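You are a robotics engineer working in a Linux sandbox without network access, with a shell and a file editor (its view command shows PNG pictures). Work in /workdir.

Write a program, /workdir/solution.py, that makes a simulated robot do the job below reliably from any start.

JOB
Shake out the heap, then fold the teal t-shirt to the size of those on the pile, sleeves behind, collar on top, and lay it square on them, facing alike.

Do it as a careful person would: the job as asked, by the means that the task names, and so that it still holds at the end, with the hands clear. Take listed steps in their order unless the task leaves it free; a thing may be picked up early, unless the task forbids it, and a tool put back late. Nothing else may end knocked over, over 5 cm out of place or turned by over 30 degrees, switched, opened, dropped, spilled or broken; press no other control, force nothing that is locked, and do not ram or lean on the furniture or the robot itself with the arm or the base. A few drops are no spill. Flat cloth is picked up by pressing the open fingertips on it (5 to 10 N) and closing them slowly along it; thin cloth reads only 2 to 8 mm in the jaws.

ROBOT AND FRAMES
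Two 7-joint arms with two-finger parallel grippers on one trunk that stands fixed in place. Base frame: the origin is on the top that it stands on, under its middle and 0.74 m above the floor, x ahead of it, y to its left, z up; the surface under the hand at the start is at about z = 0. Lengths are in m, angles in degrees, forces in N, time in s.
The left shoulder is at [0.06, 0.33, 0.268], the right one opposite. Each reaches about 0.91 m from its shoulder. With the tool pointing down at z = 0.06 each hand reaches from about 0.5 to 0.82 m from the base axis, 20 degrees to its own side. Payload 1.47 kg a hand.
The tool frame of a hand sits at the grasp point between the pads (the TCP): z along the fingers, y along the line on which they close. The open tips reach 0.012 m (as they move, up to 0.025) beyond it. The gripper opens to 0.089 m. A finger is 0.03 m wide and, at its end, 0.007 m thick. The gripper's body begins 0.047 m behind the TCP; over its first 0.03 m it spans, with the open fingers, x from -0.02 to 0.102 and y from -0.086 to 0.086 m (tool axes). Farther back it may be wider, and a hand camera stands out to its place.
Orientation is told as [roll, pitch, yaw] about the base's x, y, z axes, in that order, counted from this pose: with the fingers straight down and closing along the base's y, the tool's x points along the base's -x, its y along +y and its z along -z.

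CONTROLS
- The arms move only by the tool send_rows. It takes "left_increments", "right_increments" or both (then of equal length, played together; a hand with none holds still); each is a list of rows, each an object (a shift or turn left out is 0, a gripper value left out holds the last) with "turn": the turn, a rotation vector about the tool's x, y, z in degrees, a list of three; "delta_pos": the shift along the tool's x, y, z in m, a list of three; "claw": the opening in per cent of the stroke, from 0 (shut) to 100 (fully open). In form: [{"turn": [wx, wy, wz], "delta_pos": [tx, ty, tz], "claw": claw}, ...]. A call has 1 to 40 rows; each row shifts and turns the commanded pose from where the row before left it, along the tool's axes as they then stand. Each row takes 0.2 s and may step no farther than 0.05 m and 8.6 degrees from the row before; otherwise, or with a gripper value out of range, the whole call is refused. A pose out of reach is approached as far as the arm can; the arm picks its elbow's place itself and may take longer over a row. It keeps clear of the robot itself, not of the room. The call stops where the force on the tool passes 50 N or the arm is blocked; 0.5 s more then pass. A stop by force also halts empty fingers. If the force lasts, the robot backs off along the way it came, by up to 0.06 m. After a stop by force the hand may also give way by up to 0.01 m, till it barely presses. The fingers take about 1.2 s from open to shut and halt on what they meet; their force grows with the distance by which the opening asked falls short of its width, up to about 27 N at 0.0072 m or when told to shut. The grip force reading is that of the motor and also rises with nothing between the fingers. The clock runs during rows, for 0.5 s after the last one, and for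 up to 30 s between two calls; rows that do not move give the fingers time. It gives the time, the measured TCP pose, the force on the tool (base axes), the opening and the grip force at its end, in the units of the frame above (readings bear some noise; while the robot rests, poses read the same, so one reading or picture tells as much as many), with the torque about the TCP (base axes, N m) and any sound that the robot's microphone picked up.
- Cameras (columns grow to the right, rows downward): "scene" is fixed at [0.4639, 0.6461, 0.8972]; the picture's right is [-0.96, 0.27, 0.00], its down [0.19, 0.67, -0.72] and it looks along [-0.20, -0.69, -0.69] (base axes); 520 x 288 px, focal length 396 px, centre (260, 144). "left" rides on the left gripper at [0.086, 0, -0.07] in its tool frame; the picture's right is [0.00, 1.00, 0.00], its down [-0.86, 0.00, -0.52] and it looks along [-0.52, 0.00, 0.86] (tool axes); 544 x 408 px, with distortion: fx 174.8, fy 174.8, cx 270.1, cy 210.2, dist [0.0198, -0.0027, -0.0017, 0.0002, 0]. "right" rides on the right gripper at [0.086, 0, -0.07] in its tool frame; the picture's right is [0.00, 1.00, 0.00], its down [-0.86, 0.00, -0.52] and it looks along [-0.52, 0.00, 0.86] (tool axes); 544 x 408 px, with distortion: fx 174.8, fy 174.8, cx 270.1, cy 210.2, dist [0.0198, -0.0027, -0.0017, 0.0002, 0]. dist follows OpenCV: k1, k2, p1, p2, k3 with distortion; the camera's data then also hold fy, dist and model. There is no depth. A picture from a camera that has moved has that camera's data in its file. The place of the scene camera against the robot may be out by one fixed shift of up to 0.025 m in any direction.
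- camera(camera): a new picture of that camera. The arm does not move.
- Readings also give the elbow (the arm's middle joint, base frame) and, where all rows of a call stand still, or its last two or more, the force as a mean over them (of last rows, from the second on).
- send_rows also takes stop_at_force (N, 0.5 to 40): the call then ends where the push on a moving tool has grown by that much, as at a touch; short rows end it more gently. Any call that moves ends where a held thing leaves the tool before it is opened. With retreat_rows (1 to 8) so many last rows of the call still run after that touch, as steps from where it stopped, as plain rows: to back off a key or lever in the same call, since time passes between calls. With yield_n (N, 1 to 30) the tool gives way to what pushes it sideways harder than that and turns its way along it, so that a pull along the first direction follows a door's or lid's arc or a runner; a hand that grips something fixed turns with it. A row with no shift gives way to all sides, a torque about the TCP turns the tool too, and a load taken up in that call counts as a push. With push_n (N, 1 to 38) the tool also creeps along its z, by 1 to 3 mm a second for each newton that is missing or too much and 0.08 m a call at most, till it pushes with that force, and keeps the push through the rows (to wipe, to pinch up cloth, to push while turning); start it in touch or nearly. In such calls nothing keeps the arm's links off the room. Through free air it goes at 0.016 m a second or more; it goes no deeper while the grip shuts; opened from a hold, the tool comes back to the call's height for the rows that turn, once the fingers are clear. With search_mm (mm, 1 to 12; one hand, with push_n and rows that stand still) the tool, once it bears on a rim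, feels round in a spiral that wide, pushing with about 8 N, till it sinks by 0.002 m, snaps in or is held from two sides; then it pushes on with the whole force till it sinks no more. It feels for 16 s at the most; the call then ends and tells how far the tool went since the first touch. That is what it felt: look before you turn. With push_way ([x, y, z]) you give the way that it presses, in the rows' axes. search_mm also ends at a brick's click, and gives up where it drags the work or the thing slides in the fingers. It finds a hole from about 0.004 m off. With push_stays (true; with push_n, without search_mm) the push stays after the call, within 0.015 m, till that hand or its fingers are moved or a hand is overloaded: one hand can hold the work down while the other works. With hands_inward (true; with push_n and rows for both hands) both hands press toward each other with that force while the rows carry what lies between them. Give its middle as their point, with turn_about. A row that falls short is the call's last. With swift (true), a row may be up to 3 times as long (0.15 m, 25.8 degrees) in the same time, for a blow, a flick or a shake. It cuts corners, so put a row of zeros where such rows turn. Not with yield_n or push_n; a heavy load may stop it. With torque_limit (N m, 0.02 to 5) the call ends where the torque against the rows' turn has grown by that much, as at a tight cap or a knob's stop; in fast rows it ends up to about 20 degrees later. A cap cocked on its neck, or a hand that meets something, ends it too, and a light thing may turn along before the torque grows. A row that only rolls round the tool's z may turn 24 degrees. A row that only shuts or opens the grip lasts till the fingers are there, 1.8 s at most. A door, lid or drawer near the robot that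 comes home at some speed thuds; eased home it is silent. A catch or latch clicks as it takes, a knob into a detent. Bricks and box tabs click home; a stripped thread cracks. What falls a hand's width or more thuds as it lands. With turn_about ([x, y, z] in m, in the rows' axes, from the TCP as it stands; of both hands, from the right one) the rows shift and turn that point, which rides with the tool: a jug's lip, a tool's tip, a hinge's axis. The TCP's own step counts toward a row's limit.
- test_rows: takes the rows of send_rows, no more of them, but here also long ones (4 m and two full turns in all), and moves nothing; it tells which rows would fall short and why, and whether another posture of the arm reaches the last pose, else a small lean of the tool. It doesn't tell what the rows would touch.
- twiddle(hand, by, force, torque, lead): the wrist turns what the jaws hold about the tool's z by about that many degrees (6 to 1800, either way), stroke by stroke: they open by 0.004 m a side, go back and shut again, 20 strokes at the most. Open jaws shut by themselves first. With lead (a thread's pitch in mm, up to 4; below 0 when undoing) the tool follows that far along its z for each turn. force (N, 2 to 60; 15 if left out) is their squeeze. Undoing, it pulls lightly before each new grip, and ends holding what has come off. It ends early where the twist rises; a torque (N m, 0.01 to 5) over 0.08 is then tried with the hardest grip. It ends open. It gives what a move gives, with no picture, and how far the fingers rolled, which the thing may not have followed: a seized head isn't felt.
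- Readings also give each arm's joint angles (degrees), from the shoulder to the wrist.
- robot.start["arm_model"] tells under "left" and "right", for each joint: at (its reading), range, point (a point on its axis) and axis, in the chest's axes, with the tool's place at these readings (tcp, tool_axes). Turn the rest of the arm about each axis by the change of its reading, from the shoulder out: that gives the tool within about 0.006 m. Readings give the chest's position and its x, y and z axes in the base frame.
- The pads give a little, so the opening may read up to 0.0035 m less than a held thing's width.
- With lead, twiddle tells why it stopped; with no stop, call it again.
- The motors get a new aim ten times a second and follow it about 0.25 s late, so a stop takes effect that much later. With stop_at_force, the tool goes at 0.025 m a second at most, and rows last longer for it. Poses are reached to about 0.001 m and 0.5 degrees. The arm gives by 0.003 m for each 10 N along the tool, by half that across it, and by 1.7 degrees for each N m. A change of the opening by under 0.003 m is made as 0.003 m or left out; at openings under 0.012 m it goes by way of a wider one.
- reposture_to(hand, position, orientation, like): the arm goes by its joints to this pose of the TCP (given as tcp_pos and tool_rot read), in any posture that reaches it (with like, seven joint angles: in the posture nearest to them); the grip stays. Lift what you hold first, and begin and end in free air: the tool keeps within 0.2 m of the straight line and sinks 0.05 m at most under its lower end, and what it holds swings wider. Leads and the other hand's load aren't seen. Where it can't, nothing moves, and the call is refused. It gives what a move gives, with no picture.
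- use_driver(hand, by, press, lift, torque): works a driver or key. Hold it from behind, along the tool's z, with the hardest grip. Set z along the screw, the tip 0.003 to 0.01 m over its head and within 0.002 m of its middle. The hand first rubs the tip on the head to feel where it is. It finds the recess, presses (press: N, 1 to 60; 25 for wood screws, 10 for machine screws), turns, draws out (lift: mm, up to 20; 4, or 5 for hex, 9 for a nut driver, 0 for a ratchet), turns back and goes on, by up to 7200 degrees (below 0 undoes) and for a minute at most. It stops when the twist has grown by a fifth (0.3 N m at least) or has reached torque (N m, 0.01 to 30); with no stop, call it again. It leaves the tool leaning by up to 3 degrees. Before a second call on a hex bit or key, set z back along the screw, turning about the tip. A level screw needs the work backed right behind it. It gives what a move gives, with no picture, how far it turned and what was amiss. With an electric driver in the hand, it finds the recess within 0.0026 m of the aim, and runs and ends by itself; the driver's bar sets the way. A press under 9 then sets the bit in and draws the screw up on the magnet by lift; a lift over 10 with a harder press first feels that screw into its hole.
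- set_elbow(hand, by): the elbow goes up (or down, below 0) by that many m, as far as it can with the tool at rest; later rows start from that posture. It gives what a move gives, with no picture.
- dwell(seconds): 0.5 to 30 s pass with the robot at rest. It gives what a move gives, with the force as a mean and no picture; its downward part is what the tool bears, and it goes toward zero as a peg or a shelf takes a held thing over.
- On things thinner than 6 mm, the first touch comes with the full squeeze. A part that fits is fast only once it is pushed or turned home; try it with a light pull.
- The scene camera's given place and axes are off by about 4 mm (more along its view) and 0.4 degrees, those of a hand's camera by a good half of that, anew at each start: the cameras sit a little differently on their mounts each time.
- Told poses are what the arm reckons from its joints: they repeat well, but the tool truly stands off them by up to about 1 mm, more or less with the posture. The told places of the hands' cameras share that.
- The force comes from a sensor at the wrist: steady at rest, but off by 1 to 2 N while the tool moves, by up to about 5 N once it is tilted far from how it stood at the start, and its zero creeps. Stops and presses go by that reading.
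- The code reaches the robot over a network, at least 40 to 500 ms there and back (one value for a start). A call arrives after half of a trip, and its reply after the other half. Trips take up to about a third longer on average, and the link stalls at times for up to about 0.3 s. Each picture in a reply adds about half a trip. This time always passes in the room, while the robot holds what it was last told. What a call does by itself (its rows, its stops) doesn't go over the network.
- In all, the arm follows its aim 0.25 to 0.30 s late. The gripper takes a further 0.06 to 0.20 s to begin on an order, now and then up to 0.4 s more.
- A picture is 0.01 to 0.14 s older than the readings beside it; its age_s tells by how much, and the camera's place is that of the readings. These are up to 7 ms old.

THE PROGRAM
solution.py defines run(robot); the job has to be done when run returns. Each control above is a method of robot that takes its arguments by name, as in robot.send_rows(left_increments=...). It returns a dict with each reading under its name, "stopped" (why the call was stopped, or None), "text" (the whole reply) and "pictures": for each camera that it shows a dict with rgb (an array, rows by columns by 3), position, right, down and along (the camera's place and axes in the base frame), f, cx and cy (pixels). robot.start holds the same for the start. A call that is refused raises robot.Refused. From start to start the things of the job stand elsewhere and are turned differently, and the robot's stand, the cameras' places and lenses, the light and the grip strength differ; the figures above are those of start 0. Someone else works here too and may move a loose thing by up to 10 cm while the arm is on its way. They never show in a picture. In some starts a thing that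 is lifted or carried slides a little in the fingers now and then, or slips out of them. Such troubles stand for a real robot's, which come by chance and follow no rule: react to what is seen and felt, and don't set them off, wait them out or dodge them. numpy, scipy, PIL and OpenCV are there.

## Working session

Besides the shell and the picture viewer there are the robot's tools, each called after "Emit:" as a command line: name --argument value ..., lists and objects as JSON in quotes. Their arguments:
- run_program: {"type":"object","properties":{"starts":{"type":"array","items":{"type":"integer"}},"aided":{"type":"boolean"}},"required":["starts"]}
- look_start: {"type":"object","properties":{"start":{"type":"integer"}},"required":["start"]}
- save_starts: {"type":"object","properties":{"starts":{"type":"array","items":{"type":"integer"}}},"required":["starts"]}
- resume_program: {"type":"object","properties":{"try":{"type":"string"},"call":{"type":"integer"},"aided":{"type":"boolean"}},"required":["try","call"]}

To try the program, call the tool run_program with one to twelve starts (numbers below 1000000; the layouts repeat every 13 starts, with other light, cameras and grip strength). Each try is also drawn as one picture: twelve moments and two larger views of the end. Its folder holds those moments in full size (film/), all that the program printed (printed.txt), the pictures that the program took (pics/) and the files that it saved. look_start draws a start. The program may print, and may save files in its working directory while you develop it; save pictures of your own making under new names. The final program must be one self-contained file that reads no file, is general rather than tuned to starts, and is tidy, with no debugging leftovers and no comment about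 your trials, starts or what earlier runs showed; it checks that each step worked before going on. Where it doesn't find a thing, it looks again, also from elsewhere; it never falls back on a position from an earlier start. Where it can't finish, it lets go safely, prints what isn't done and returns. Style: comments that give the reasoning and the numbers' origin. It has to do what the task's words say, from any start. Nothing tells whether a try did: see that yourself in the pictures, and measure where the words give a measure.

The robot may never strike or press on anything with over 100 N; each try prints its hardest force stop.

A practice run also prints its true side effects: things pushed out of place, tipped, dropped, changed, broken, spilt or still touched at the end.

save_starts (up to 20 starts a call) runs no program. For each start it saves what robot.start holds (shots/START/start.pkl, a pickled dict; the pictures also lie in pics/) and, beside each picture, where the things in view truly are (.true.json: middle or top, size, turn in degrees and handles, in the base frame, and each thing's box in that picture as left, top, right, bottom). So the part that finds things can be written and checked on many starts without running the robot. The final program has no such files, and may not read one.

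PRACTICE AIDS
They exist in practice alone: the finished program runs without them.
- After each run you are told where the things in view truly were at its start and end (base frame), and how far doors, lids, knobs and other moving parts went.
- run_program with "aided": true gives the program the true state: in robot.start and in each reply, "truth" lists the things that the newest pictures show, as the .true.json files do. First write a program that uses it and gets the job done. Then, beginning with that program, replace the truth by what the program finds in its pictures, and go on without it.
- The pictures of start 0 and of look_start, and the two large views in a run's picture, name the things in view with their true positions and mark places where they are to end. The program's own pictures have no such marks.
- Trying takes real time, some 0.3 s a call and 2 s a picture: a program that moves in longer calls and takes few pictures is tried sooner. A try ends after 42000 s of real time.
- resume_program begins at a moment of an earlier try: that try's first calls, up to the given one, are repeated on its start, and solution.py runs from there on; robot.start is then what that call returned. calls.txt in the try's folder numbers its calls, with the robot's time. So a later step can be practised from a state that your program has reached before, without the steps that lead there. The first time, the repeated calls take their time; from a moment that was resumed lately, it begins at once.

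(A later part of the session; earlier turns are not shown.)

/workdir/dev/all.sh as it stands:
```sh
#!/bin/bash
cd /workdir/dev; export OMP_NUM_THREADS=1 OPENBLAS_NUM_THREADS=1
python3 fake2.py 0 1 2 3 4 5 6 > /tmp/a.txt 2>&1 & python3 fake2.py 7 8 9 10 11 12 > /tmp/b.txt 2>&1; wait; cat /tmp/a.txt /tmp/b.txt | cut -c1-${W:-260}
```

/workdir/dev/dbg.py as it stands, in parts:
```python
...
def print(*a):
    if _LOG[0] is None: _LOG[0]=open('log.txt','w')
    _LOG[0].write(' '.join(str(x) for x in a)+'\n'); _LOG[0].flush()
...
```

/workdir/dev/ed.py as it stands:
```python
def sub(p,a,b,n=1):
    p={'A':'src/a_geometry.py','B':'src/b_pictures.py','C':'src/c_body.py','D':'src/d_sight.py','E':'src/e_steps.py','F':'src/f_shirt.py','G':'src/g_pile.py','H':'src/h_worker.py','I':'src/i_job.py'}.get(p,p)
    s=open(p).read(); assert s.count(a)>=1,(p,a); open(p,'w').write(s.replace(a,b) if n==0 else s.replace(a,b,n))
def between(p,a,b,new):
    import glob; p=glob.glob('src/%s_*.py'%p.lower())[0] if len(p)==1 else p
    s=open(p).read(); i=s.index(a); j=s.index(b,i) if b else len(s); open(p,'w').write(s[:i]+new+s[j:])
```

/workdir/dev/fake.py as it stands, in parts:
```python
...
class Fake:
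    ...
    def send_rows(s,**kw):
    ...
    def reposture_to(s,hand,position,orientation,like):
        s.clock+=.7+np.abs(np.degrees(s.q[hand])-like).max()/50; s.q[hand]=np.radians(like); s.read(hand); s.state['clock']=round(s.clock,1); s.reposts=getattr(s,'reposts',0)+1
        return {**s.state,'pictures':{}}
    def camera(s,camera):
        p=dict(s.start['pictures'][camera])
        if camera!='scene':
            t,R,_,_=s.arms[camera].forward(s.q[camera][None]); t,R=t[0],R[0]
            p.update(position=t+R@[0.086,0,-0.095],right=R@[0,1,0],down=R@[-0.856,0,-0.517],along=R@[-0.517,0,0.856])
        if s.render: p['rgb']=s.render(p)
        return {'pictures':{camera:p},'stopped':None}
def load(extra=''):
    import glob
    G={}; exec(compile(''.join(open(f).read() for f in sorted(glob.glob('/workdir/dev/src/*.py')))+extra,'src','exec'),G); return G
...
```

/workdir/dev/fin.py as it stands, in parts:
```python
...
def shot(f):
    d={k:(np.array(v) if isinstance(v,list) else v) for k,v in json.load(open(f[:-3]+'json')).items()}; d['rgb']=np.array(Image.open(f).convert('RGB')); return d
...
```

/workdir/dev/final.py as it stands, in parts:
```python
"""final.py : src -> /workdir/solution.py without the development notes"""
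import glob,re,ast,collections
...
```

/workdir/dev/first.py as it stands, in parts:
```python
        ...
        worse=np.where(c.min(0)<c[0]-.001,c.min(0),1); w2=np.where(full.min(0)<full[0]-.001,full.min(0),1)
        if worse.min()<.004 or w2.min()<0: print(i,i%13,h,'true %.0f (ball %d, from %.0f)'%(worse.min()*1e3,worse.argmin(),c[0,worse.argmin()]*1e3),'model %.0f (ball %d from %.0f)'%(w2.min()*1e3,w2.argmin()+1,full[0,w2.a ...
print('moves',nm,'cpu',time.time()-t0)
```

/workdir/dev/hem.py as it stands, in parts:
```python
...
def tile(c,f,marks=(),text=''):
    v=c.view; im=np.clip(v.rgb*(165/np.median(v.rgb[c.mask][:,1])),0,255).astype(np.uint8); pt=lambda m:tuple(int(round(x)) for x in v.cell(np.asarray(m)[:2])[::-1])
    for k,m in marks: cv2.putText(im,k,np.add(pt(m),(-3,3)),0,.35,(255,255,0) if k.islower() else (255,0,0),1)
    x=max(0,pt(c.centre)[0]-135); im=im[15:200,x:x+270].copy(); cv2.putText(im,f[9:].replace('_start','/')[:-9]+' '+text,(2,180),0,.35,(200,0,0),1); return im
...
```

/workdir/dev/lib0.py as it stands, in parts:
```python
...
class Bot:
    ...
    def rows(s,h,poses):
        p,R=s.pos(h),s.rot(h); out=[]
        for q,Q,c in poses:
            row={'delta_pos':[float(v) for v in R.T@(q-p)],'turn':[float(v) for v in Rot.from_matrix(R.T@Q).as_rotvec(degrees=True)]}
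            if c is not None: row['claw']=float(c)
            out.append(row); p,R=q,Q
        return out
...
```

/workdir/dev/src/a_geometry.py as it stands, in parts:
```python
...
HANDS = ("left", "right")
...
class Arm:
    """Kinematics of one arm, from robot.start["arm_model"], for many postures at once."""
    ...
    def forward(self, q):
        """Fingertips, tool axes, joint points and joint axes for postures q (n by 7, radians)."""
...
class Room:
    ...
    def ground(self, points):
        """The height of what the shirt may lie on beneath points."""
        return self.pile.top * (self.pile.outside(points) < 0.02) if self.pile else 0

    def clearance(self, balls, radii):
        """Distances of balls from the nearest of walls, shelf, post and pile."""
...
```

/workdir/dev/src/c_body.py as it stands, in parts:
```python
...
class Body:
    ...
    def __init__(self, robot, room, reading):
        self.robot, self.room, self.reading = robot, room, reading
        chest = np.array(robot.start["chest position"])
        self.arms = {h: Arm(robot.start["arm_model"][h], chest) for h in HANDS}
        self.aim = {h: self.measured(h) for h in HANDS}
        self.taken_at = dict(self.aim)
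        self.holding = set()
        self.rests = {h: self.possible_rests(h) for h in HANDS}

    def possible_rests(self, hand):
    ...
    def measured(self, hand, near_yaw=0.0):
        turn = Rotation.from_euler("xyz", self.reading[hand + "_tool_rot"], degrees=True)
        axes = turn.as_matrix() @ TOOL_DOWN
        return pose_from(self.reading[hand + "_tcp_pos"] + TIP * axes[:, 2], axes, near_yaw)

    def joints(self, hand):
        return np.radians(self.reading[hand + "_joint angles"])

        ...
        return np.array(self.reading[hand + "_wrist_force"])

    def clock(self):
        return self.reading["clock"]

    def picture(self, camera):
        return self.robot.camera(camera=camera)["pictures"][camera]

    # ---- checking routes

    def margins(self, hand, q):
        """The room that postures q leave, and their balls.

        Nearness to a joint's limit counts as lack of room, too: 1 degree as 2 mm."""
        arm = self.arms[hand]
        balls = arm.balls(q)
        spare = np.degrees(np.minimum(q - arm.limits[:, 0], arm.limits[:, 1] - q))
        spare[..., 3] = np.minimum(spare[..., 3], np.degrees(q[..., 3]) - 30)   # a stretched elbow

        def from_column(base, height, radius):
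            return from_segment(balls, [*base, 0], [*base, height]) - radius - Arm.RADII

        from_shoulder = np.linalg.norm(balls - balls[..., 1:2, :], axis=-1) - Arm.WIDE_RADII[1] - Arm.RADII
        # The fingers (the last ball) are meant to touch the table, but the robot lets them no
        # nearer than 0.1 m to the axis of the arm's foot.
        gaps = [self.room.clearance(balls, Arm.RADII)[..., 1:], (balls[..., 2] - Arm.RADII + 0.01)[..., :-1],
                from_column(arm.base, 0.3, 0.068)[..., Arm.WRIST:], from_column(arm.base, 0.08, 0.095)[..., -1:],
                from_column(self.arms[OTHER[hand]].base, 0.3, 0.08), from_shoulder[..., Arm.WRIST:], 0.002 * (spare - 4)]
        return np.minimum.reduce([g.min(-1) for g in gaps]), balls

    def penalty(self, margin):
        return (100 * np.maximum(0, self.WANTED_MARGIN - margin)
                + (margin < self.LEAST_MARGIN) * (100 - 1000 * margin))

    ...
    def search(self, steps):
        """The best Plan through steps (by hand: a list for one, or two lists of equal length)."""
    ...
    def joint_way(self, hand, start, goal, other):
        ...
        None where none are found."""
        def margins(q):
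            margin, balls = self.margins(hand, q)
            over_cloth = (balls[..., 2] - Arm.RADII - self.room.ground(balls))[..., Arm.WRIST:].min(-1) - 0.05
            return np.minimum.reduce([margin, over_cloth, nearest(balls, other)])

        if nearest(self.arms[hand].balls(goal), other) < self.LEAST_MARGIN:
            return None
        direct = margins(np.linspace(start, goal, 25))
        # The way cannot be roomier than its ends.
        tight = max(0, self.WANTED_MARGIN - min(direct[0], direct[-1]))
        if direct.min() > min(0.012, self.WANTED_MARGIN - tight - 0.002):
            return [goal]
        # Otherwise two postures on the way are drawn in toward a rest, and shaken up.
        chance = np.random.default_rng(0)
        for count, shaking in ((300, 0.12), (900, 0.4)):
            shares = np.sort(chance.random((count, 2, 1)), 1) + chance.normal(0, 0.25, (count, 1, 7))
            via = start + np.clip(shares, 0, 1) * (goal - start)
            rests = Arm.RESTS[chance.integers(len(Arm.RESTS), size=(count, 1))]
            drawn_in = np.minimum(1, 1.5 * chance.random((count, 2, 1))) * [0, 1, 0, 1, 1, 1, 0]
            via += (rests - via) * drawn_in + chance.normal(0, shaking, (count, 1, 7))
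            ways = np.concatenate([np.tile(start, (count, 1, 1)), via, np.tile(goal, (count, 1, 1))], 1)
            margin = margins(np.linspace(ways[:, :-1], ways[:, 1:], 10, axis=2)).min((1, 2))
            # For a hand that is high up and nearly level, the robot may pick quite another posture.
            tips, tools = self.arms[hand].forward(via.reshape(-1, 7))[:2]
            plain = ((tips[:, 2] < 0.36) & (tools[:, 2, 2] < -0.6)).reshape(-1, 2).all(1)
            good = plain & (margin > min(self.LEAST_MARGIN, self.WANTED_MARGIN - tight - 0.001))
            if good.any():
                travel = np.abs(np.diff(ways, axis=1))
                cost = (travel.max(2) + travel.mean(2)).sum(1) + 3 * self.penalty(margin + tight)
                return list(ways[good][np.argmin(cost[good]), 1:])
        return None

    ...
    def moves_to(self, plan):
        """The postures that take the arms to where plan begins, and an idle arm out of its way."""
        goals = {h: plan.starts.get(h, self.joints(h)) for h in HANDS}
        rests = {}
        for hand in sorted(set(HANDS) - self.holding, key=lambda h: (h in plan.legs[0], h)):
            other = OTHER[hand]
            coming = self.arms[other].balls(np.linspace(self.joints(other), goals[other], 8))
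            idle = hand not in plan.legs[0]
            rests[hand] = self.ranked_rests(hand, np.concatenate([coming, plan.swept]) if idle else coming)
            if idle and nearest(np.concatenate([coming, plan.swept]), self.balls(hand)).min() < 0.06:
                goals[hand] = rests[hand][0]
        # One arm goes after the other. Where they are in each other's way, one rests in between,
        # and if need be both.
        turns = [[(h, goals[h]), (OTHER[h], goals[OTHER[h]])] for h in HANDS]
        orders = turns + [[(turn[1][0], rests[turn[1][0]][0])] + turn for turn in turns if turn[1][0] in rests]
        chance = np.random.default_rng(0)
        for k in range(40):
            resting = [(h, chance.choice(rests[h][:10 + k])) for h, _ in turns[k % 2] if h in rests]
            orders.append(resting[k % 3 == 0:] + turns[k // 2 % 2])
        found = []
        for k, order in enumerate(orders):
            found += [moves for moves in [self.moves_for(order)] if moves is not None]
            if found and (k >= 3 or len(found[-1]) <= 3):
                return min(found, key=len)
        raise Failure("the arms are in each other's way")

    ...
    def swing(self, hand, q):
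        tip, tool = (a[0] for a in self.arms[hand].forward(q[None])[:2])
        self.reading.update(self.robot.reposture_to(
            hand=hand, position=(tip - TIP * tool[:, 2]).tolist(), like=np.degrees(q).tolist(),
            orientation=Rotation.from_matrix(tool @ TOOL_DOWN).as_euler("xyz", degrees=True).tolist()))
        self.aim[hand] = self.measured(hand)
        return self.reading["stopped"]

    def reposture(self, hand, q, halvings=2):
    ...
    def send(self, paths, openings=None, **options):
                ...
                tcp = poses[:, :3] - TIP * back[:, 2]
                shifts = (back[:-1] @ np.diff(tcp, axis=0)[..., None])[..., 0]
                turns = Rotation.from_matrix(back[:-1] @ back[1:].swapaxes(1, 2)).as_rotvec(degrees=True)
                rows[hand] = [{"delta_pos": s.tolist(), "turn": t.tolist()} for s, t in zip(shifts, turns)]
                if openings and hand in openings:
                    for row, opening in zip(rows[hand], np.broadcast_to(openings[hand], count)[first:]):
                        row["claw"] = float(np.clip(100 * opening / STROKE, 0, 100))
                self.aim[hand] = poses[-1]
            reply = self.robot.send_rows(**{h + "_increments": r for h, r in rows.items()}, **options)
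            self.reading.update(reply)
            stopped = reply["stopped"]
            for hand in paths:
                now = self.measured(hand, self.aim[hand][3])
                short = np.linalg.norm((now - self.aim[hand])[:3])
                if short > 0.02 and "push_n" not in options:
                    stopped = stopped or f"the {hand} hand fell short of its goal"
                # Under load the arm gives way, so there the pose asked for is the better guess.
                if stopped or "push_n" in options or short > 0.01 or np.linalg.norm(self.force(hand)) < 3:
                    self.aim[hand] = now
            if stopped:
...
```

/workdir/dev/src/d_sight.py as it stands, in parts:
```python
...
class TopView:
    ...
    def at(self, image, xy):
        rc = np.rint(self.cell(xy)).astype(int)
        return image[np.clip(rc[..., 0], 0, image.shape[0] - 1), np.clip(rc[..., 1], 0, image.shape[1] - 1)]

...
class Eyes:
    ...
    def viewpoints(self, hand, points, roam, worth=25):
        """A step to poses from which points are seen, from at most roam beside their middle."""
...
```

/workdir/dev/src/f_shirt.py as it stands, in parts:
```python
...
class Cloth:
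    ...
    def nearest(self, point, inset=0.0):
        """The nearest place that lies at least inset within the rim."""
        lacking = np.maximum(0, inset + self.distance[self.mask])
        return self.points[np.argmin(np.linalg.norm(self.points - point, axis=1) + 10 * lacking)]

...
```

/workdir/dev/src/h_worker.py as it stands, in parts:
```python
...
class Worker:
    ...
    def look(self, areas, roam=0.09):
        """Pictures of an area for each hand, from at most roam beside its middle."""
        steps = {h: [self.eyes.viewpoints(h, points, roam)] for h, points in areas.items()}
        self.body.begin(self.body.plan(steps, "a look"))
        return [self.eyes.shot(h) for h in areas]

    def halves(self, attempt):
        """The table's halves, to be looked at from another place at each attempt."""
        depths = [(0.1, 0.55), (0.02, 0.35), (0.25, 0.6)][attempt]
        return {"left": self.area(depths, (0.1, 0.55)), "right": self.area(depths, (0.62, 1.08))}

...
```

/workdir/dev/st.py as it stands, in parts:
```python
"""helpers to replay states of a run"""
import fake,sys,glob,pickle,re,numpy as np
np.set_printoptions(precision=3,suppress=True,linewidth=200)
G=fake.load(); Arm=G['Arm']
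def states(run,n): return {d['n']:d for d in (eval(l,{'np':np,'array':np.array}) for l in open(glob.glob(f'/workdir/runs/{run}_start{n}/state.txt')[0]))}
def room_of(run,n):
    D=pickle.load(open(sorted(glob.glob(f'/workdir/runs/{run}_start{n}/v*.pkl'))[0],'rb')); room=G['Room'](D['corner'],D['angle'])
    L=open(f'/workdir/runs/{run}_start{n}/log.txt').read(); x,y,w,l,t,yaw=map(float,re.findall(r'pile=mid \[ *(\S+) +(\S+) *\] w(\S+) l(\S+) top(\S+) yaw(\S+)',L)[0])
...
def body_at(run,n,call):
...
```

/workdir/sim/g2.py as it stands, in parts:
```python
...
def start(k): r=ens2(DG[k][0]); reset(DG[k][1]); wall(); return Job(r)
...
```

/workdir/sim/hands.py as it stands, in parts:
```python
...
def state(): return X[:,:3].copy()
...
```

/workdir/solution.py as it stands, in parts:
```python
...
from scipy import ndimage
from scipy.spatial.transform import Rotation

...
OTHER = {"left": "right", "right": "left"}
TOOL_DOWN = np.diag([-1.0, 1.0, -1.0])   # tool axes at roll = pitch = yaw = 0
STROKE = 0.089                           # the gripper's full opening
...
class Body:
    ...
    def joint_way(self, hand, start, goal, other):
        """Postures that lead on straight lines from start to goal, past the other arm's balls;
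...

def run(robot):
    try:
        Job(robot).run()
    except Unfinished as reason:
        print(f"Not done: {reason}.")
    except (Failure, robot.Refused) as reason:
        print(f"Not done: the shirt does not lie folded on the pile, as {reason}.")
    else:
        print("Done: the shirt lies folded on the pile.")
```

```bash
cd /workdir/dev; python3 - <<'E'
from ed import *
sub('C','''    def margins(self, hand, q):
        """The room that postures q leave, and their balls.

        Nearness to a joint's limit counts as lack of room, too: 1 degree as 2 mm."""
''','''    def margins(self, hand, q):
        """The room that postures q leave, and their balls."""
        gaps, balls = self.gaps(hand, q)
        return gaps.min(-1), balls

    def gaps(self, hand, q):
        """Each gap between a part of the arm and an obstacle in postures q, and their balls.

        Nearness to a joint's limit counts as lack of room, too: 1 degree as 2 mm. So does nearness
        to a posture in which the arm was blocked."""
''')
sub('C','''        spare[..., 3] = np.minimum(spare[..., 3], np.degrees(q[..., 3]) - 30)   # a stretched elbow
''','''        spare[..., 3] = np.minimum(spare[..., 3], np.degrees(q[..., 3]) - 30)   # a stretched elbow
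        from_blocks = np.degrees(np.abs(q[..., None, :] - self.blocks[hand]).max(-1))
''')
sub('C','''from_shoulder[..., Arm.WRIST:], 0.002 * (spare - 4)]
        return np.minimum.reduce([g.min(-1) for g in gaps]), balls
''','''from_shoulder[..., Arm.WRIST:],
                0.002 * (spare - 4), 0.002 * (from_blocks - 12)]
        return np.concatenate(gaps, -1), balls
''')
sub('C','''        self.holding = set()
''','''        self.holding = set()
        self.blocks = {h: np.zeros((0, 7)) for h in HANDS}
''')
sub('C','''        def margins(q):
            margin, balls = self.margins(hand, q)
            over_cloth = (balls[..., 2] - Arm.RADII - self.room.ground(balls))[..., Arm.WRIST:].min(-1) - 0.05
            return np.minimum.reduce([margin, over_cloth, nearest(balls, other)])

''','''        def gaps(q):
            fixed, balls = self.gaps(hand, q)
            over_cloth = (balls[..., 2] - Arm.RADII - self.room.ground(balls))[..., Arm.WRIST:] - 0.05
            # The robot leaves a line on which the hand would sink 0.05 m under its lower end.
            height = balls[..., -1:, 2]
            sinking = height[..., [0, -1], :].min(-2, keepdims=True) - height
            return np.concatenate([fixed, over_cloth, 0.05 - sinking, nearest(balls, other)[..., None]], -1)

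        ends = np.array([start, goal])
        lacks = np.maximum(0, 2 * self.LEAST_MARGIN - gaps(ends))

        def margins(q):
            # A gap that is too narrow at an end is forgiven: that gap alone, and only near that end.
            near = np.clip(1.2 - np.abs(q[..., None, :] - ends).max(-1) / 0.5, 0, 1)
            return (gaps(q) + np.maximum(near[..., :1] * lacks[0], near[..., 1:] * lacks[1])).min(-1)

''')
sub('C','''            good = plain & (margin > min(self.LEAST_MARGIN, self.WANTED_MARGIN - tight - 0.001))
''','''            good = plain & (margin > self.LEAST_MARGIN)
''')
sub('C','''        self.reading.update(self.robot.reposture_to(
''','''        stopped = self.heed(self.robot.reposture_to(
''')
sub('C','''        self.aim[hand] = self.measured(hand)
        return self.reading["stopped"]
''','''        self.aim[hand] = self.measured(hand)
        return stopped
''')
sub('C','''            reply = self.robot.send_rows(**{h + "_increments": r for h, r in rows.items()}, **options)
            self.reading.update(reply)
            stopped = reply["stopped"]
''','''            stopped = self.heed(self.robot.send_rows(**{h + "_increments": r for h, r in rows.items()}, **options))
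''')
sub('C','''    # ---- checking routes
''','''    def heed(self, reply):
        """Takes in the reply to a move, and gives why it was stopped, or None."""
        self.reading.update(reply)
        stopped = reply["stopped"]
        for remark in reply:
            if "leant on" in remark:
                print(f"At {self.clock():.0f} s {remark}.")
        for hand in HANDS:
            if stopped and "blocked" in stopped and hand + " hand" in stopped:
                self.blocks[hand] = np.vstack([self.blocks[hand], self.joints(hand)])
        return stopped

    # ---- checking routes
''')
E
OMP_NUM_THREADS=1 python3 first.py
```

```text
327 2 left true 21 (ball 9, from 26) model -2 (ball 8 from 0)
334 9 left true 12 (ball 7, from 14) model -14 (ball 7 from -8)
moves 213 cpu 43.910053730010986
```

```bash
cd /workdir/dev; python3 - <<'E'
from ed import *
between('C','''            margin = margins(np.linspace(ways[:, :-1], ways[:, 1:], 10, axis=2))''','''    def ranked_rests''','''            # For a hand that is high up and nearly level, the robot may pick quite another posture.
            tips, tools = self.arms[hand].forward(via.reshape(-1, 7))[:2]
            ways = ways[((tips[:, 2] < 0.36) & (tools[:, 2, 2] < -0.6)).reshape(-1, 2).all(1)]
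            # All ways are checked coarsely, and the best of them finely.
            for fineness in (10, 30):
                margin = margins(np.linspace(ways[:, :-1], ways[:, 1:], fineness, axis=2)).min((1, 2))
                travel = np.abs(np.diff(ways, axis=1))
                cost = (travel.max(2) + travel.mean(2)).sum(1) + 3 * self.penalty(margin + tight)
                ways = ways[np.lexsort((cost, margin < self.LEAST_MARGIN))[:12]]
            if margin.max() >= self.LEAST_MARGIN:
                return list(ways[0, 1:])
        return None

''')
E
OMP_NUM_THREADS=1 python3 first.py; PK=1 W=40 ./all.sh | grep -v '^On the' | tr '\n' '|'
```

```text
327 2 left true 21 (ball 9, from 26) model -2 (ball 8 from 0)
334 9 left true 12 (ball 7, from 14) model -14 (ball 7 from -8)
moves 213 cpu 39.08210349082947
0 ok t 300.3 rep 55 cpu 17 lift:26/6 spr|1 ok t 304.1 rep 61 cpu 17 lift:30/8 spr|2 ok t 306.0 rep 51 cpu 16 lift:12/11 sp|3 ok t 292.4 rep 52 cpu 15 lift:16/14 sp|4 ok t 315.7 rep 60 cpu 16 lift:9/36 spr|5 ok t 330.3 rep 82 cpu 23 lift:26/6 spr|6 ok t 287.3 rep 52 cpu 16 lift:15/10 sp|7 ok t 290.3 rep 56 cpu 17 lift:21/13 sp|8 ok t 293.6 rep 51 cpu 15 lift:25/14 sp|9 ok t 295.9 rep 53 cpu 16 lift:19/21 sp|10 ok t 294.5 rep 53 cpu 19 lift:6/23 li|11 ok t 294.4 rep 50 cpu 14 lift:18/12 s|12 ok t 289.6 rep 51 cpu 16 lift:16/15 s|
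```

```bash
cd /workdir/dev; cat > t45.py <<'E'
from st import *
r=fake.Fake(334,G); J=G['Job'](r); b=J.body; room=J.room
plan=b.plan({h:[J.eyes.viewpoints(h,p,0.09)] for h,p in J.halves(0).items()},'x'); at={h:b.joints(h) for h in G['HANDS']}
for h,q in b.moves_to(plan):
    qs=np.linspace(at[h],q,25); m,bl=b.margins(h,qs); print(h,np.degrees(at[h]).round(),np.degrees(q).round(),'\n  ',(m*1e3).round(),'\n  ',(room.clearance(bl,Arm.RADII)[:,7]*1e3).round()); at[h]=q
E
python3 t45.py
```

```text
left [  22.    7.   29.  109.   -4.   65. -128.] [  27.    7.   34.  117.    5.   67. -126.] 
   [-18. -18. -17. -17. -17. -16. -16. -15. -15. -15. -14. -14. -14. -13. -13. -12. -12. -12. -11. -11. -10. -10.  -9.  -8.  -8.] 
   [-18. -18. -17. -17. -17. -16. -16. -15. -15. -15. -14. -14. -14. -13. -13. -12. -12. -12. -11. -11. -10. -10.  -9.  -8.  -8.]
left [  27.    7.   34.  117.    5.   67. -126.] [  29.    5.   30.  114.    6.   71. -126.] 
   [ -8.  -8.  -8.  -9.  -9.  -9.  -9. -10. -10. -10. -10. -11. -11. -11. -11. -12. -12. -12. -12. -13. -13. -13. -13. -13. -14.] 
   [ -8.  -8.  -8.  -9.  -9.  -9.  -9. -10. -10. -10. -10. -11. -11. -11. -11. -12. -12. -12. -12. -13. -13. -13. -13. -13. -14.]
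left [  29.    5.   30.  114.    6.   71. -126.] [  47.  -32.    0.  137.   11.   84. -129.] 
   [-14. -13. -11.  -9.  -5.  -1.   3.   7.  10.  11.  11.  13.  14.  16.  17.  20.  22.  22.  22.  22.  23.  23.  24.  25.  27.] 
   [-14. -13. -11.  -9.  -5.  -1.   3.   7.  12.  17.  21.  26.  30.  35.  39.  43.  47.  51.  54.  58.  61.  64.  67.  69.  72.]
right [-77. -18.  48. 128.  15.  65. 143.] [-19. -38.  -0. 140.  -6.  91. 156.] 
   [17. 17. 17. 17. 18. 20. 22. 25. 28. 31. 30. 30. 30. 31. 32. 35. 37. 38. 37. 36. 35. 34. 33. 32. 31.] 
   [ 20.  24.  28.  33.  38.  43.  49.  55.  62.  69.  76.  83.  90.  98. 106. 114. 122. 130. 138. 146. 154. 162. 170. 178. 185.]
```

```bash
cd /workdir/dev; cat > t46.py <<'E'
from st import *
import json,os
out=[]
for run in('014','015','017','018'):
  for f in sorted(glob.glob('/workdir/runs/%s_start*/state.txt'%run)):
    n=int(re.search(r'start(\d+)',f)[1]); r=fake.Fake(n%13,G); S=states(run,n); cam=np.array(json.load(open(os.path.dirname(f)+'/pics/000_scene.json'))['position'])
    for h in G['HANDS']:
        q=np.radians([d[h+'_joint angles'] for d in S.values() if h+'_joint angles' in d]); q=np.linspace(q[:-1],q[1:],8).reshape(-1,7)
        out.append(((np.linalg.norm(r.arms[h].balls(q)-cam,axis=-1)-Arm.RADII).min().round(3),n,n%13,h,cam))
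for o in sorted(out,key=lambda o:o[0])[:8]: print(o)
for i in sorted(map(int,os.listdir('../shots'))):
    cam=np.array(json.load(open(f'../shots/{i}/pics/000_scene.json'))['position'])
    if cam[2]<.78 and min(np.linalg.norm(cam[:2]-[.06,y]) for y in(.33,-.33))<.5: print(i,i%13,cam)
E
python3 t46.py
```

```text
(np.float64(0.058), 37, 11, 'left', array([0.376, 0.306, 0.699]))
(np.float64(0.082), 49, 10, 'left', array([-0.166,  0.33 ,  0.679]))
(np.float64(0.094), 66, 1, 'left', array([-0.029,  0.634,  0.751]))
(np.float64(0.097), 28, 2, 'left', array([0.252, 0.518, 0.623]))
(np.float64(0.101), 27, 1, 'left', array([0.06 , 0.795, 0.691]))
(np.float64(0.101), 62, 10, 'left', array([0.266, 0.469, 0.642]))
(np.float64(0.104), 54, 2, 'left', array([0.336, 0.492, 0.601]))
(np.float64(0.106), 36, 10, 'left', array([-0.016,  0.21 ,  0.816]))
5 5 [0.062 0.769 0.592]
7 7 [-0.394  0.292  0.552]
9 9 [-0.212  0.314  0.74 ]
11 11 [-0.351 -0.343  0.75 ]
78 0 [0.432 0.354 0.677]
79 1 [0.152 0.691 0.779]
84 6 [-0.037  0.365  0.685]
104 0 [0.415 0.343 0.749]
106 2 [0.153 0.53  0.593]
108 4 [-0.388 -0.548  0.704]
109 5 [0.024 0.679 0.678]
117 0 [0.297 0.396 0.717]
128 11 [-0.419 -0.24   0.657]
130 0 [0.382 0.337 0.693]
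132 2 [0.309 0.409 0.72 ]
145 2 [0.317 0.432 0.693]
147 4 [-0.428 -0.409  0.554]
148 5 [-0.07   0.658  0.692]
154 11 [-0.382 -0.499  0.602]
301 2 [-0.098  0.342  0.77 ]
305 6 [0.189 0.52  0.579]
308 9 [-0.158  0.291  0.763]
309 10 [0.22  0.464 0.602]
310 11 [-0.352 -0.588  0.64 ]
312 0 [-0.356 -0.502  0.538]
313 1 [0.059 0.753 0.698]
314 2 [0.292 0.52  0.594]
315 3 [ 0.194 -0.702  0.772]
316 4 [0.391 0.443 0.633]
317 5 [-0.037  0.795  0.612]
318 6 [-0.048  0.404  0.653]
319 7 [-0.011  0.664  0.724]
320 8 [0.42  0.543 0.611]
325 0 [-0.052  0.328  0.755]
326 1 [-0.079  0.782  0.622]
329 4 [-0.38  -0.524  0.618]
330 5 [-0.007  0.681  0.743]
332 7 [0.135 0.797 0.703]
333 8 [ 0.232 -0.688  0.56 ]
337 12 [0.214 0.539 0.564]
339 1 [-0.345  0.214  0.61 ]
```

```bash
cd /workdir/dev; python3 final.py; cat >> ../solution.py <<'E'


def run(robot):
    import pickle
    robot.start = {**pickle.load(open("/workdir/shots/84/start.pkl", "rb")), **{k: v for k, v in robot.start.items() if k != "pictures"}}
E
python3 final.py; cat > t47.py <<'E'
from st import *
r=fake.Fake(84,G); J=G['Job'](r); b=J.body; cam=np.array([-0.037,0.365,0.685]); h='right'; arm=b.arms[h]
q=b.joints(h)+np.random.default_rng(0).normal(0,[.4,.3,.3,.4,1,.8,1],(60000,7)); m,bl=b.margins(h,q); t,R,_,_=arm.forward(q)
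eye=t+R@[0.086,0,-0.095]; al=R@[-0.517,0,0.856]; d=cam-eye; c=(d*al).sum(1)/np.linalg.norm(d,axis=1)
ok=(m>.03)&(c>.85)&(G['nearest'](bl,b.balls('left'))>.08); q=q[ok]; q=q[np.argsort(np.abs(q-b.joints(h)).max(1))]
for g in q[:50]:
    w=b.joint_way(h,b.joints(h),g,b.balls('left'))
    if w is not None and len(w)==1: break
tip,tool=(a[0] for a in arm.forward(g[None])[:2])
kw=dict(hand=h,position=(tip-.025*tool[:,2]).round(4).tolist(),like=np.degrees(g).round(1).tolist(),orientation=G['Rotation'].from_matrix(tool@G['TOOL_DOWN']).as_euler('xyz',degrees=True).round(2).tolist())
print(kw); open('/workdir/solution.py','w').write('def run(robot):\n    print(robot.reposture_to(**%r)["stopped"])\n    robot.camera(camera="right")\n'%kw)
E
python3 t47.py
```

```text
2220 lines
2220 lines
{'hand': 'right', 'position': [0.2449, -0.2361, 0.3594], 'like': [-35.8, -26.5, 5.1, 140.5, 45.4, 127.5, 95.0], 'orientation': [70.14, -33.72, 34.86]}
```

Emit:
resume_program --try "019_start84" --call 1

```text
start 84: the program ran to its end; ended at 4 s after 2 calls; force stops 0; side effects: none; picture: runs/025_start84/film.png
truly, at the start (base frame, m): teal t-shirt middle [0.115, 0.116, 0.032], its own corners (two of the hem, then the upper outer ends) [[0.196, 0.147, 0.002], [0.124, 0.113, 0.001], [0.049, 0.203, 0.001], [0.185, 0.054, 0.001]], the middle of its top edge [0.022, 0.126, 0.002], 20% lying open; folded teal t-shirt middle [0.334, -0.499, 0.039], turned -89.0 degrees; folded teal t-shirt middle [0.342, -0.504, 0.018], turned -90.0 degrees; display board middle [0.338, -0.497, 0.004], turned -90.0 degrees
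truly, at the end (base frame, m): teal t-shirt middle [0.115, 0.116, 0.032], its own corners (two of the hem, then the upper outer ends) [[0.196, 0.147, 0.002], [0.124, 0.113, 0.001], [0.049, 0.203, 0.001], [0.185, 0.054, 0.001]], the middle of its top edge [0.022, 0.126, 0.002], 20% lying open; folded teal t-shirt middle [0.334, -0.499, 0.039], turned -89.0 degrees; folded teal t-shirt middle [0.342, -0.504, 0.018], turned -90.0 degrees
None
```

```bash
cd /workdir/dev; python3 final.py; python3 - <<'E'
from fin import *
d=sorted(glob.glob('../runs/02*_start84'))[-1]; f=sorted(glob.glob(d+'/pics/*right.png'))[-1]; p=shot(f); print(f)
u,v,_=G['project'](p,np.array([[-0.037,0.365,0.685]])); im=p['rgb'].copy(); cv2.circle(im,(int(u[0]),int(v[0])),14,(255,0,0),1); Image.fromarray(cv2.resize(im,None,fx=1.5,fy=1.5)).save('m.png')
E
```

```text
2220 lines
../runs/025_start84/pics/003_right.png
```

View /workdir/dev/m.png

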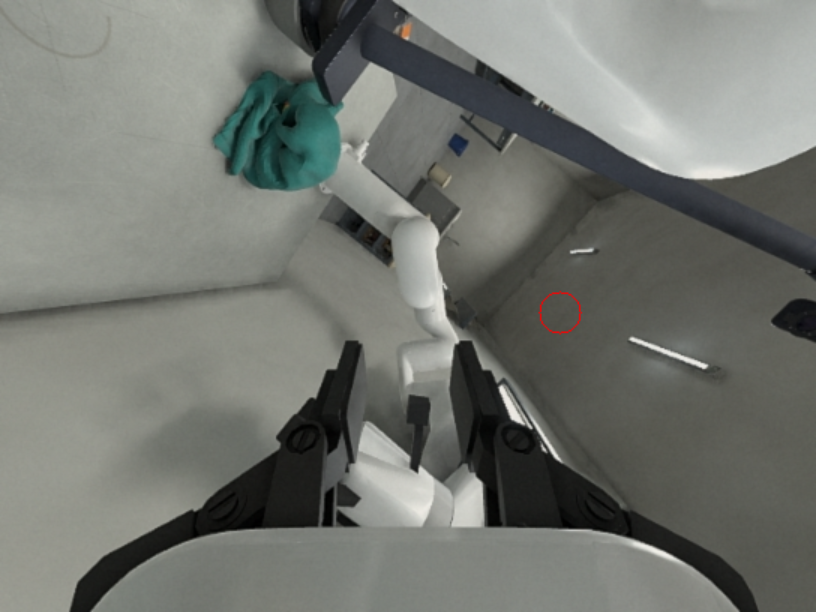

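```bash
cd /workdir/dev; cat > t48.py <<'E'
from st import *
for i,frac in((84,.3),(0,.5),(1,.9),(5,.5),(7,.1),(3,.95),(2,.6)):
    r=fake.Fake(i,G); J=G['Job'](r); b=J.body; orig=r.reposture_to; st={'n':0}
    def rp(hand,position,orientation,like):
        qs=np.linspace(np.degrees(r.q[hand]),like,60)
        if 'q' not in st and np.abs(qs[0]-qs[-1]).max()>25: st['q']=qs[int(frac*59)]; st['h']=hand; k=int(frac*59)
        elif st.get('h')==hand:
            d=np.abs(qs-st['q']).max(1); k=d.argmin() if d.min()<min(6,d[0]-.5) else None
        else: k=None
        if k is None: return {**orig(hand,position,orientation,like),'stopped':None}
        st['n']+=1
        return {**orig(hand,position,orientation,qs[k]),'stopped':f'stopped ({hand} hand): the arm was blocked',f'the {hand} forearm leant on something, up to 30 N':''}
    r.reposture_to=rp; out=[]
    for k in range(4):
        try: J.look(J.halves(0)); out.append('ok'); break
        except G['Failure'] as e: out.append(str(e)[:40])
    print(i,frac,st['n'],out)
E
OMP_NUM_THREADS=1 python3 t48.py | grep -v '^At'; REDO=1 W=24 ./all.sh | tr '\n' '|'
```

```text
84 0.3 1 ['stopped (left hand): the arm was blocked', "the arms are in each other's way", "the arms are in each other's way", "the arms are in each other's way"]
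0 0.5 1 ['stopped (left hand): the arm was blocked', 'ok']
1 0.9 1 ['stopped (right hand): the arm was blocke', 'ok']
5 0.5 1 ['stopped (left hand): the arm was blocked', 'ok']
7 0.1 1 ['stopped (left hand): the arm was blocked', 'ok']
3 0.95 1 ['stopped (left hand): the arm was blocked', 'ok']
2 0.6 1 ['stopped (left hand): the arm was blocked', 'ok']
0 ok t 641.2 rep 124 cpu|1 ok t 629.2 rep 124 cpu|2 ok t 621.2 rep 109 cpu|3 ok t 620.6 rep 114 cpu|4 ok t 661.6 rep 126 cpu|5 ok t 670.9 rep 153 cpu|6 ok t 623.0 rep 114 cpu|7 ok t 604.4 rep 108 cpu|8 ok t 614.5 rep 109 cpu|9 ok t 622.1 rep 111 cpu|10 ok t 611.9 rep 109 cp|11 ok t 626.5 rep 109 cp|12 ok t 625.6 rep 117 cp|
```

```bash
cd /workdir/dev; HEM=1 W=14 ./all.sh | tr '\n' '|'; echo; FACE=0 M=1 W=14 ./all.sh | tr '\n' '|'; echo; M=-1 W=14 ./all.sh | tr '\n' '|'
```

```text
0 ok t 122.1 r|1 ok t 118.3 r|2 ok t 120.6 r|3 ok t 117.9 r|4 ok t 123.2 r|5 ok t 110.7 r|6 ok t 120.5 r|7 ok t 115.7 r|8 ok t 116.2 r|9 ok t 124.5 r|10 ok t 120.5 |11 ok t 119.0 |12 ok t 121.7 |
0 ok t 302.4 r|1 ok t 295.8 r|2 ok t 305.3 r|3 ok t 292.9 r|4 ok t 306.2 r|5 ok t 324.1 r|6 ok t 283.8 r|7 ok t 289.8 r|8 ok t 288.2 r|9 ok t 293.0 r|10 ok t 294.5 |11 ok t 306.5 |12 ok t 296.0 |
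0 ok t 300.3 r|1 ok t 306.8 r|2 ok t 306.0 r|3 ok t 285.3 r|4 ok t 315.7 r|5 ok t 321.5 r|6 ok t 287.3 r|7 ok t 295.4 r|8 ok t 293.6 r|9 ok t 302.0 r|10 ok t 294.5 |11 ok t 300.6 |12 ok t 289.6 |
```

```bash
cd /workdir/dev; python3 - <<'E'
from ed import *
sub('C','''        self.blocks = {h: np.zeros((0, 7)) for h in HANDS}
''','''        self.blocks = {h: np.zeros((0, 7)) for h in HANDS}      # postures in which an arm was blocked
        self.chance = np.random.default_rng(0)
''')
sub('C','''        chance = np.random.default_rng(0)
        for count, shaking''','''        chance = self.chance
        for count, shaking''')
sub('C','''        chance = np.random.default_rng(0)
        for k in range(40):
            resting = [(h, chance.choice(''','''        for k in range(40):
            resting = [(h, self.chance.choice(''')
E
export OMP_NUM_THREADS=1; (python3 t48.py | grep -v '^At') & python3 first.py; wait; REDO=1 W=24 ./all.sh | tr '\n' '|'
```

```text
84 0.3 1 ['stopped (left hand): the arm was blocked', 'ok']
0 0.5 1 ['stopped (left hand): the arm was blocked', 'ok']
1 0.9 1 ['stopped (right hand): the arm was blocke', 'ok']
5 0.5 1 ['stopped (left hand): the arm was blocked', 'ok']
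7 0.1 1 ['stopped (left hand): the arm was blocked', 'ok']
3 0.95 1 ['stopped (left hand): the arm was blocked', 'ok']
2 0.6 1 ['stopped (left hand): the arm was blocked', 'ok']
6 6 left true 3 (ball 7, from 11) model 3 (ball 7 from 10)
327 2 left true 21 (ball 9, from 26) model -2 (ball 8 from 0)
moves 211 cpu 39.463932037353516
0 ok t 641.8 rep 124 cpu|1 ok t 628.4 rep 124 cpu|2 ok t 621.1 rep 109 cpu|3 ok t 620.7 rep 114 cpu|4 ok t 662.1 rep 126 cpu|5 ok t 668.8 rep 151 cpu|6 ok t 623.8 rep 114 cpu|7 ok t 604.4 rep 108 cpu|8 ok t 614.1 rep 109 cpu|9 ok t 621.7 rep 111 cpu|10 ok t 611.5 rep 109 cp|11 ok t 626.1 rep 109 cp|12 ok t 626.0 rep 117 cp|
```

```bash
cd /workdir/dev; python3 - <<'E'
from ed import *
sub('C','''        def margins(q):
            # A gap that''','''        def forgiven(q):
            # A gap that''')
sub('C',"return (gaps(q) + np.maximum(near[..., :1] * lacks[0], near[..., 1:] * lacks[1])).min(-1)","return gaps(q) + np.maximum(near[..., :1] * lacks[0], near[..., 1:] * lacks[1])")
between('C','''        direct = margins(np.linspace(start, goal, 25))''','''            return [goal]''','''        direct = forgiven(np.linspace(start, goal, 25))
        # No gap need be wider on the way than at the ends.
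        tight = np.maximum(0, self.WANTED_MARGIN - direct[[0, -1]].min(0))
        if np.all(direct > np.minimum(0.012, self.WANTED_MARGIN - tight - 0.002)):
''')
sub('C','''                margin = margins(np.linspace(ways[:, :-1], ways[:, 1:], fineness, axis=2)).min((1, 2))
                travel = np.abs(np.diff(ways, axis=1))
                cost = (travel.max(2) + travel.mean(2)).sum(1) + 3 * self.penalty(margin + tight)
''','''                least = forgiven(np.linspace(ways[:, :-1], ways[:, 1:], fineness, axis=2)).min((1, 2))
                margin, travel = least.min(1), np.abs(np.diff(ways, axis=1))
                cost = (travel.max(2) + travel.mean(2)).sum(1) + 3 * self.penalty((least + tight).min(1))
''')
E
export OMP_NUM_THREADS=1; (python3 t48.py | grep -v '^At') & python3 first.py; wait; REDO=1 W=28 ./all.sh | tr '\n' '|'; grep -n "def joint_way" -A50 src/c_body.py
```

```text
84 0.3 1 ['stopped (left hand): the arm was blocked', 'ok']
0 0.5 1 ['stopped (left hand): the arm was blocked', 'ok']
1 0.9 1 ['stopped (right hand): the arm was blocke', 'ok']
5 0.5 1 ['stopped (left hand): the arm was blocked', 'ok']
7 0.1 1 ['stopped (left hand): the arm was blocked', 'ok']
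3 0.95 1 ['stopped (left hand): the arm was blocked', 'ok']
2 0.6 1 ['stopped (left hand): the arm was blocked', 'ok']
6 6 left true 3 (ball 7, from 11) model 3 (ball 7 from 10)
305 6 left true 31 (ball 6, from 35) model -15 (ball 7 from -14)
327 2 left true 21 (ball 9, from 26) model -2 (ball 8 from 0)
moves 222 cpu 42.62094736099243
0 ok t 641.5 rep 124 cpu 42 |1 ok t 628.4 rep 124 cpu 39 |2 ok t 623.1 rep 111 cpu 40 |3 ok t 620.9 rep 114 cpu 39 |4 ok t 662.7 rep 126 cpu 41 |5 ok t 669.5 rep 151 cpu 51 |6 ok t 624.5 rep 114 cpu 40 |7 ok t 604.4 rep 108 cpu 39 |8 ok t 614.3 rep 109 cpu 38 |9 ok t 624.9 rep 112 cpu 39 |10 ok t 611.7 rep 109 cpu 44|11 ok t 626.8 rep 109 cpu 36|12 ok t 627.1 rep 117 cpu 42|291:    def joint_way(self, hand, start, goal, other):
292-        """Postures that lead on straight lines from start to goal, past the other arm's balls;
293-        None where none are found."""
294-        def gaps(q):
295-            fixed, balls = self.gaps(hand, q)
296-            over_cloth = (balls[..., 2] - Arm.RADII - self.room.ground(balls))[..., Arm.WRIST:] - 0.05
297-            # The robot leaves a line on which the hand would sink 0.05 m under its lower end.
298-            height = balls[..., -1:, 2]
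299-            sinking = height[..., [0, -1], :].min(-2, keepdims=True) - height
300-            return np.concatenate([fixed, over_cloth, 0.05 - sinking, nearest(balls, other)[..., None]], -1)
301-
302-        ends = np.array([start, goal])
303-        lacks = np.maximum(0, 2 * self.LEAST_MARGIN - gaps(ends))
304-
305-        def forgiven(q):
306-            # A gap that is too narrow at an end is forgiven: that gap alone, and only near that end.
307-            near = np.clip(1.2 - np.abs(q[..., None, :] - ends).max(-1) / 0.5, 0, 1)
308-            return gaps(q) + np.maximum(near[..., :1] * lacks[0], near[..., 1:] * lacks[1])
309-
310-        if nearest(self.arms[hand].balls(goal), other) < self.LEAST_MARGIN:
311-            return None
312-        direct = forgiven(np.linspace(start, goal, 25))
313-        # No gap need be wider on the way than at the ends.
314-        tight = np.maximum(0, self.WANTED_MARGIN - direct[[0, -1]].min(0))
315-        if np.all(direct > np.minimum(0.012, self.WANTED_MARGIN - tight - 0.002)):
316-            return [goal]
317-        # Otherwise two postures on the way are drawn in toward a rest, and shaken up.
318-        chance = self.chance
319-        for count, shaking in ((300, 0.12), (900, 0.4)):
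320-            shares = np.sort(chance.random((count, 2, 1)), 1) + chance.normal(0, 0.25, (count, 1, 7))
321-            via = start + np.clip(shares, 0, 1) * (goal - start)
322-            rests = Arm.RESTS[chance.integers(len(Arm.RESTS), size=(count, 1))]
323-            drawn_in = np.minimum(1, 1.5 * chance.random((count, 2, 1))) * [0, 1, 0, 1, 1, 1, 0]
324-            via += (rests - via) * drawn_in + chance.normal(0, shaking, (count, 1, 7))
325-            ways = np.concatenate([np.tile(start, (count, 1, 1)), via, np.tile(goal, (count, 1, 1))], 1)
326-            # For a hand that is high up and nearly level, the robot may pick quite another posture.
327-            tips, tools = self.arms[hand].forward(via.reshape(-1, 7))[:2]
328-            ways = ways[((tips[:, 2] < 0.36) & (tools[:, 2, 2] < -0.6)).reshape(-1, 2).all(1)]
329-            # All ways are checked coarsely, and the best of them finely.
330-            for fineness in (10, 30):
331-                least = forgiven(np.linspace(ways[:, :-1], ways[:, 1:], fineness, axis=2)).min((1, 2))
332-                margin, travel = least.min(1), np.abs(np.diff(ways, axis=1))
333-                cost = (travel.max(2) + travel.mean(2)).sum(1) + 3 * self.penalty((least + tight).min(1))
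334-                ways = ways[np.lexsort((cost, margin < self.LEAST_MARGIN))[:12]]
335-            if margin.max() >= self.LEAST_MARGIN:
336-                return list(ways[0, 1:])
337-        return None
338-
339-    def ranked_rests(self, hand, avoid):
340-        """Postures of rest, first those that are easy to get to and well clear of the balls in avoid."""
341-        now = self.joints(hand)
```

```bash
cd /workdir/dev; python3 - <<'E'
from ed import *
between('C','''        # Otherwise two postures on the way are drawn in''','''    def ranked_rests''','''        ways = np.zeros((0, 4, 7))
        for count, shaking, enough in ((300, 0.12, 0.018), (900, 0.4, 0)):
            ways = np.concatenate([ways, self.detours(hand, start, goal, count, shaking)])
            # All ways are checked coarsely, and the best of them finely.
            for fineness in (10, 30):
                least = forgiven(np.linspace(ways[:, :-1], ways[:, 1:], fineness, axis=2)).min((1, 2))
                free, ease = least.min(1) >= self.LEAST_MARGIN, (least + tight).min(1)
                travel = np.abs(np.diff(ways, axis=1))
                order = np.lexsort(((travel.max(2) + travel.mean(2)).sum(1) + 3 * self.penalty(ease), ~free))
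                ways = ways[order[:12]]
            if free[order[0]] and ease[order[0]] > enough:
                return list(ways[0, 1:])
        return None

    def detours(self, hand, start, goal, count, shaking):
        """Ways from start to goal through two postures that are drawn in toward a rest, and shaken up."""
        chance = self.chance
        shares = np.sort(chance.random((count, 2, 1)), 1) + chance.normal(0, 0.25, (count, 1, 7))
        via = start + np.clip(shares, 0, 1) * (goal - start)
        rests = Arm.RESTS[chance.integers(len(Arm.RESTS), size=(count, 1))]
        drawn_in = np.minimum(1, 1.5 * chance.random((count, 2, 1))) * [0, 1, 0, 1, 1, 1, 0]
        via += (rests - via) * drawn_in + chance.normal(0, shaking, (count, 1, 7))
        ways = np.concatenate([np.tile(start, (count, 1, 1)), via, np.tile(goal, (count, 1, 1))], 1)
        # For a hand that is high up and nearly level, the robot may pick quite another posture.
        tips, tools = self.arms[hand].forward(via.reshape(-1, 7))[:2]
        return ways[((tips[:, 2] < 0.36) & (tools[:, 2, 2] < -0.6)).reshape(-1, 2).all(1)]

''')
E
export OMP_NUM_THREADS=1; sed -i 's/worse.min()<.004/worse.min()<.009/' first.py; (python3 t48.py | grep -v '^At') & python3 first.py; wait; REDO=1 W=28 ./all.sh | tr '\n' '|'
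```

```text
84 0.3 1 ['stopped (left hand): the arm was blocked', 'ok']
0 0.5 1 ['stopped (left hand): the arm was blocked', 'ok']
1 0.9 1 ['stopped (right hand): the arm was blocke', 'ok']
5 0.5 1 ['stopped (left hand): the arm was blocked', 'ok']
7 0.1 1 ['stopped (left hand): the arm was blocked', 'ok']
3 0.95 1 ['stopped (left hand): the arm was blocked', 'ok']
2 0.6 1 ['stopped (left hand): the arm was blocked', 'ok']
6 6 left true 4 (ball 7, from 11) model 4 (ball 7 from 10)
305 6 left true 31 (ball 6, from 35) model -15 (ball 7 from -14)
327 2 left true 21 (ball 9, from 26) model -2 (ball 8 from 0)
moves 222 cpu 50.26050162315369
0 ok t 642.1 rep 124 cpu 44 |1 ok t 630.3 rep 124 cpu 42 |2 ok t 622.8 rep 111 cpu 45 |3 ok t 620.7 rep 114 cpu 43 |4 ok t 662.7 rep 126 cpu 41 |5 ok t 665.9 rep 151 cpu 56 |6 ok t 623.2 rep 114 cpu 43 |7 ok t 604.4 rep 108 cpu 41 |8 ok t 614.3 rep 109 cpu 40 |9 ok t 624.9 rep 112 cpu 42 |10 ok t 611.6 rep 109 cpu 49|11 ok t 627.6 rep 109 cpu 38|12 ok t 626.3 rep 117 cpu 46|
```

```bash
cd /workdir/dev; cat > t49.py <<'E'
from st import *
import os,time
def mk(f):
    def detours(self, hand, start, goal, count, shaking):
        via=f(self.chance,start,goal,count,shaking)
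        ways = np.concatenate([np.tile(start, (count, 1, 1)), via, np.tile(goal, (count, 1, 1))], 1)
        tips, tools = self.arms[hand].forward(via.reshape(-1, 7))[:2]
        return ways[((tips[:, 2] < 0.36) & (tools[:, 2, 2] < -0.6)).reshape(-1, 2).all(1)]
    return detours
def base(sn,scale):
  def f(chance,start,goal,count,shaking):
        shares = np.sort(chance.random((count, 2, 1)), 1) + chance.normal(0, sn(shaking), (count, 1, 7))
        via = start + np.clip(shares, 0, 1) * (goal - start)
        rests = Arm.RESTS[chance.integers(len(Arm.RESTS), size=(count, 1))]
        drawn_in = np.minimum(1, 1.5 * chance.random((count, 2, 1))) * [0, 1, 0, 1, 1, 1, 0]
        return via+(rests - via) * drawn_in*scale + chance.normal(0, shaking, (count, 1, 7))
  return f
for name,f in (('now',base(lambda s:.25,1)),('wide',base(lambda s:.15+s,1)),('wide,half',base(lambda s:.15+s,.5))):
  G['Body'].detours=mk(f)
  for i in (6,84,305,318,331):
    r=fake.Fake(i,G); J=G['Job'](r); b=J.body; room=J.room; h='left'
    plan=b.plan({h:[J.eyes.viewpoints(h,p,0.09)] for h,p in J.halves(0).items()},'x'); out=[]
    for k in range(8):
        w=b.joint_way(h,b.joints(h),plan.starts[h],b.balls('right'))
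        if w is None: out.append(None); continue
        w=np.array([b.joints(h)]+w); bl=b.arms[h].balls(np.linspace(w[:-1],w[1:],30)); out.append(int(room.clearance(bl,Arm.RADII)[...,7].min()*1e3))
    print(name,i,int(room.clearance(b.balls(h),Arm.RADII)[7]*1e3),out)
E
OMP_NUM_THREADS=1 python3 t49.py
```

```text
now 6 9 [6, 4, 2, 5, 4, 2, 6, 8]
now 84 28 [11, 11, 14, 8, 12, 20, 11, 7]
now 305 -13 [-14, -13, -13, -13, -13, -13, -13, -13]
now 318 28 [21, 19, 13, 13, 15, 13, 16, 12]
now 331 0 [0, 0, 0, 0, 0, 0, 0, 0]
wide 6 9 [7, 4, 2, 4, 5, 3, 9, 3]
wide 84 28 [12, 14, 13, 9, 6, 13, 11, 15]
wide 305 -13 [-14, -13, -13, -13, -13, -13, -13, -13]
wide 318 28 [13, 16, 19, 13, 13, 13, 14, 13]
wide 331 0 [0, 0, 0, 0, 0, 0, 0, 0]
wide,half 6 9 [7, 5, 3, 6, 9, 5, 6, 8]
wide,half 84 28 [14, 12, 10, 16, 14, 14, 16, 9]
wide,half 305 -13 [-14, -13, -14, -15, -13, -13, -13, -13]
wide,half 318 28 [15, 20, 14, 13, 19, 20, 17, 12]
wide,half 331 0 [0, 0, 0, 0, 0, 0, 0, 0]
```

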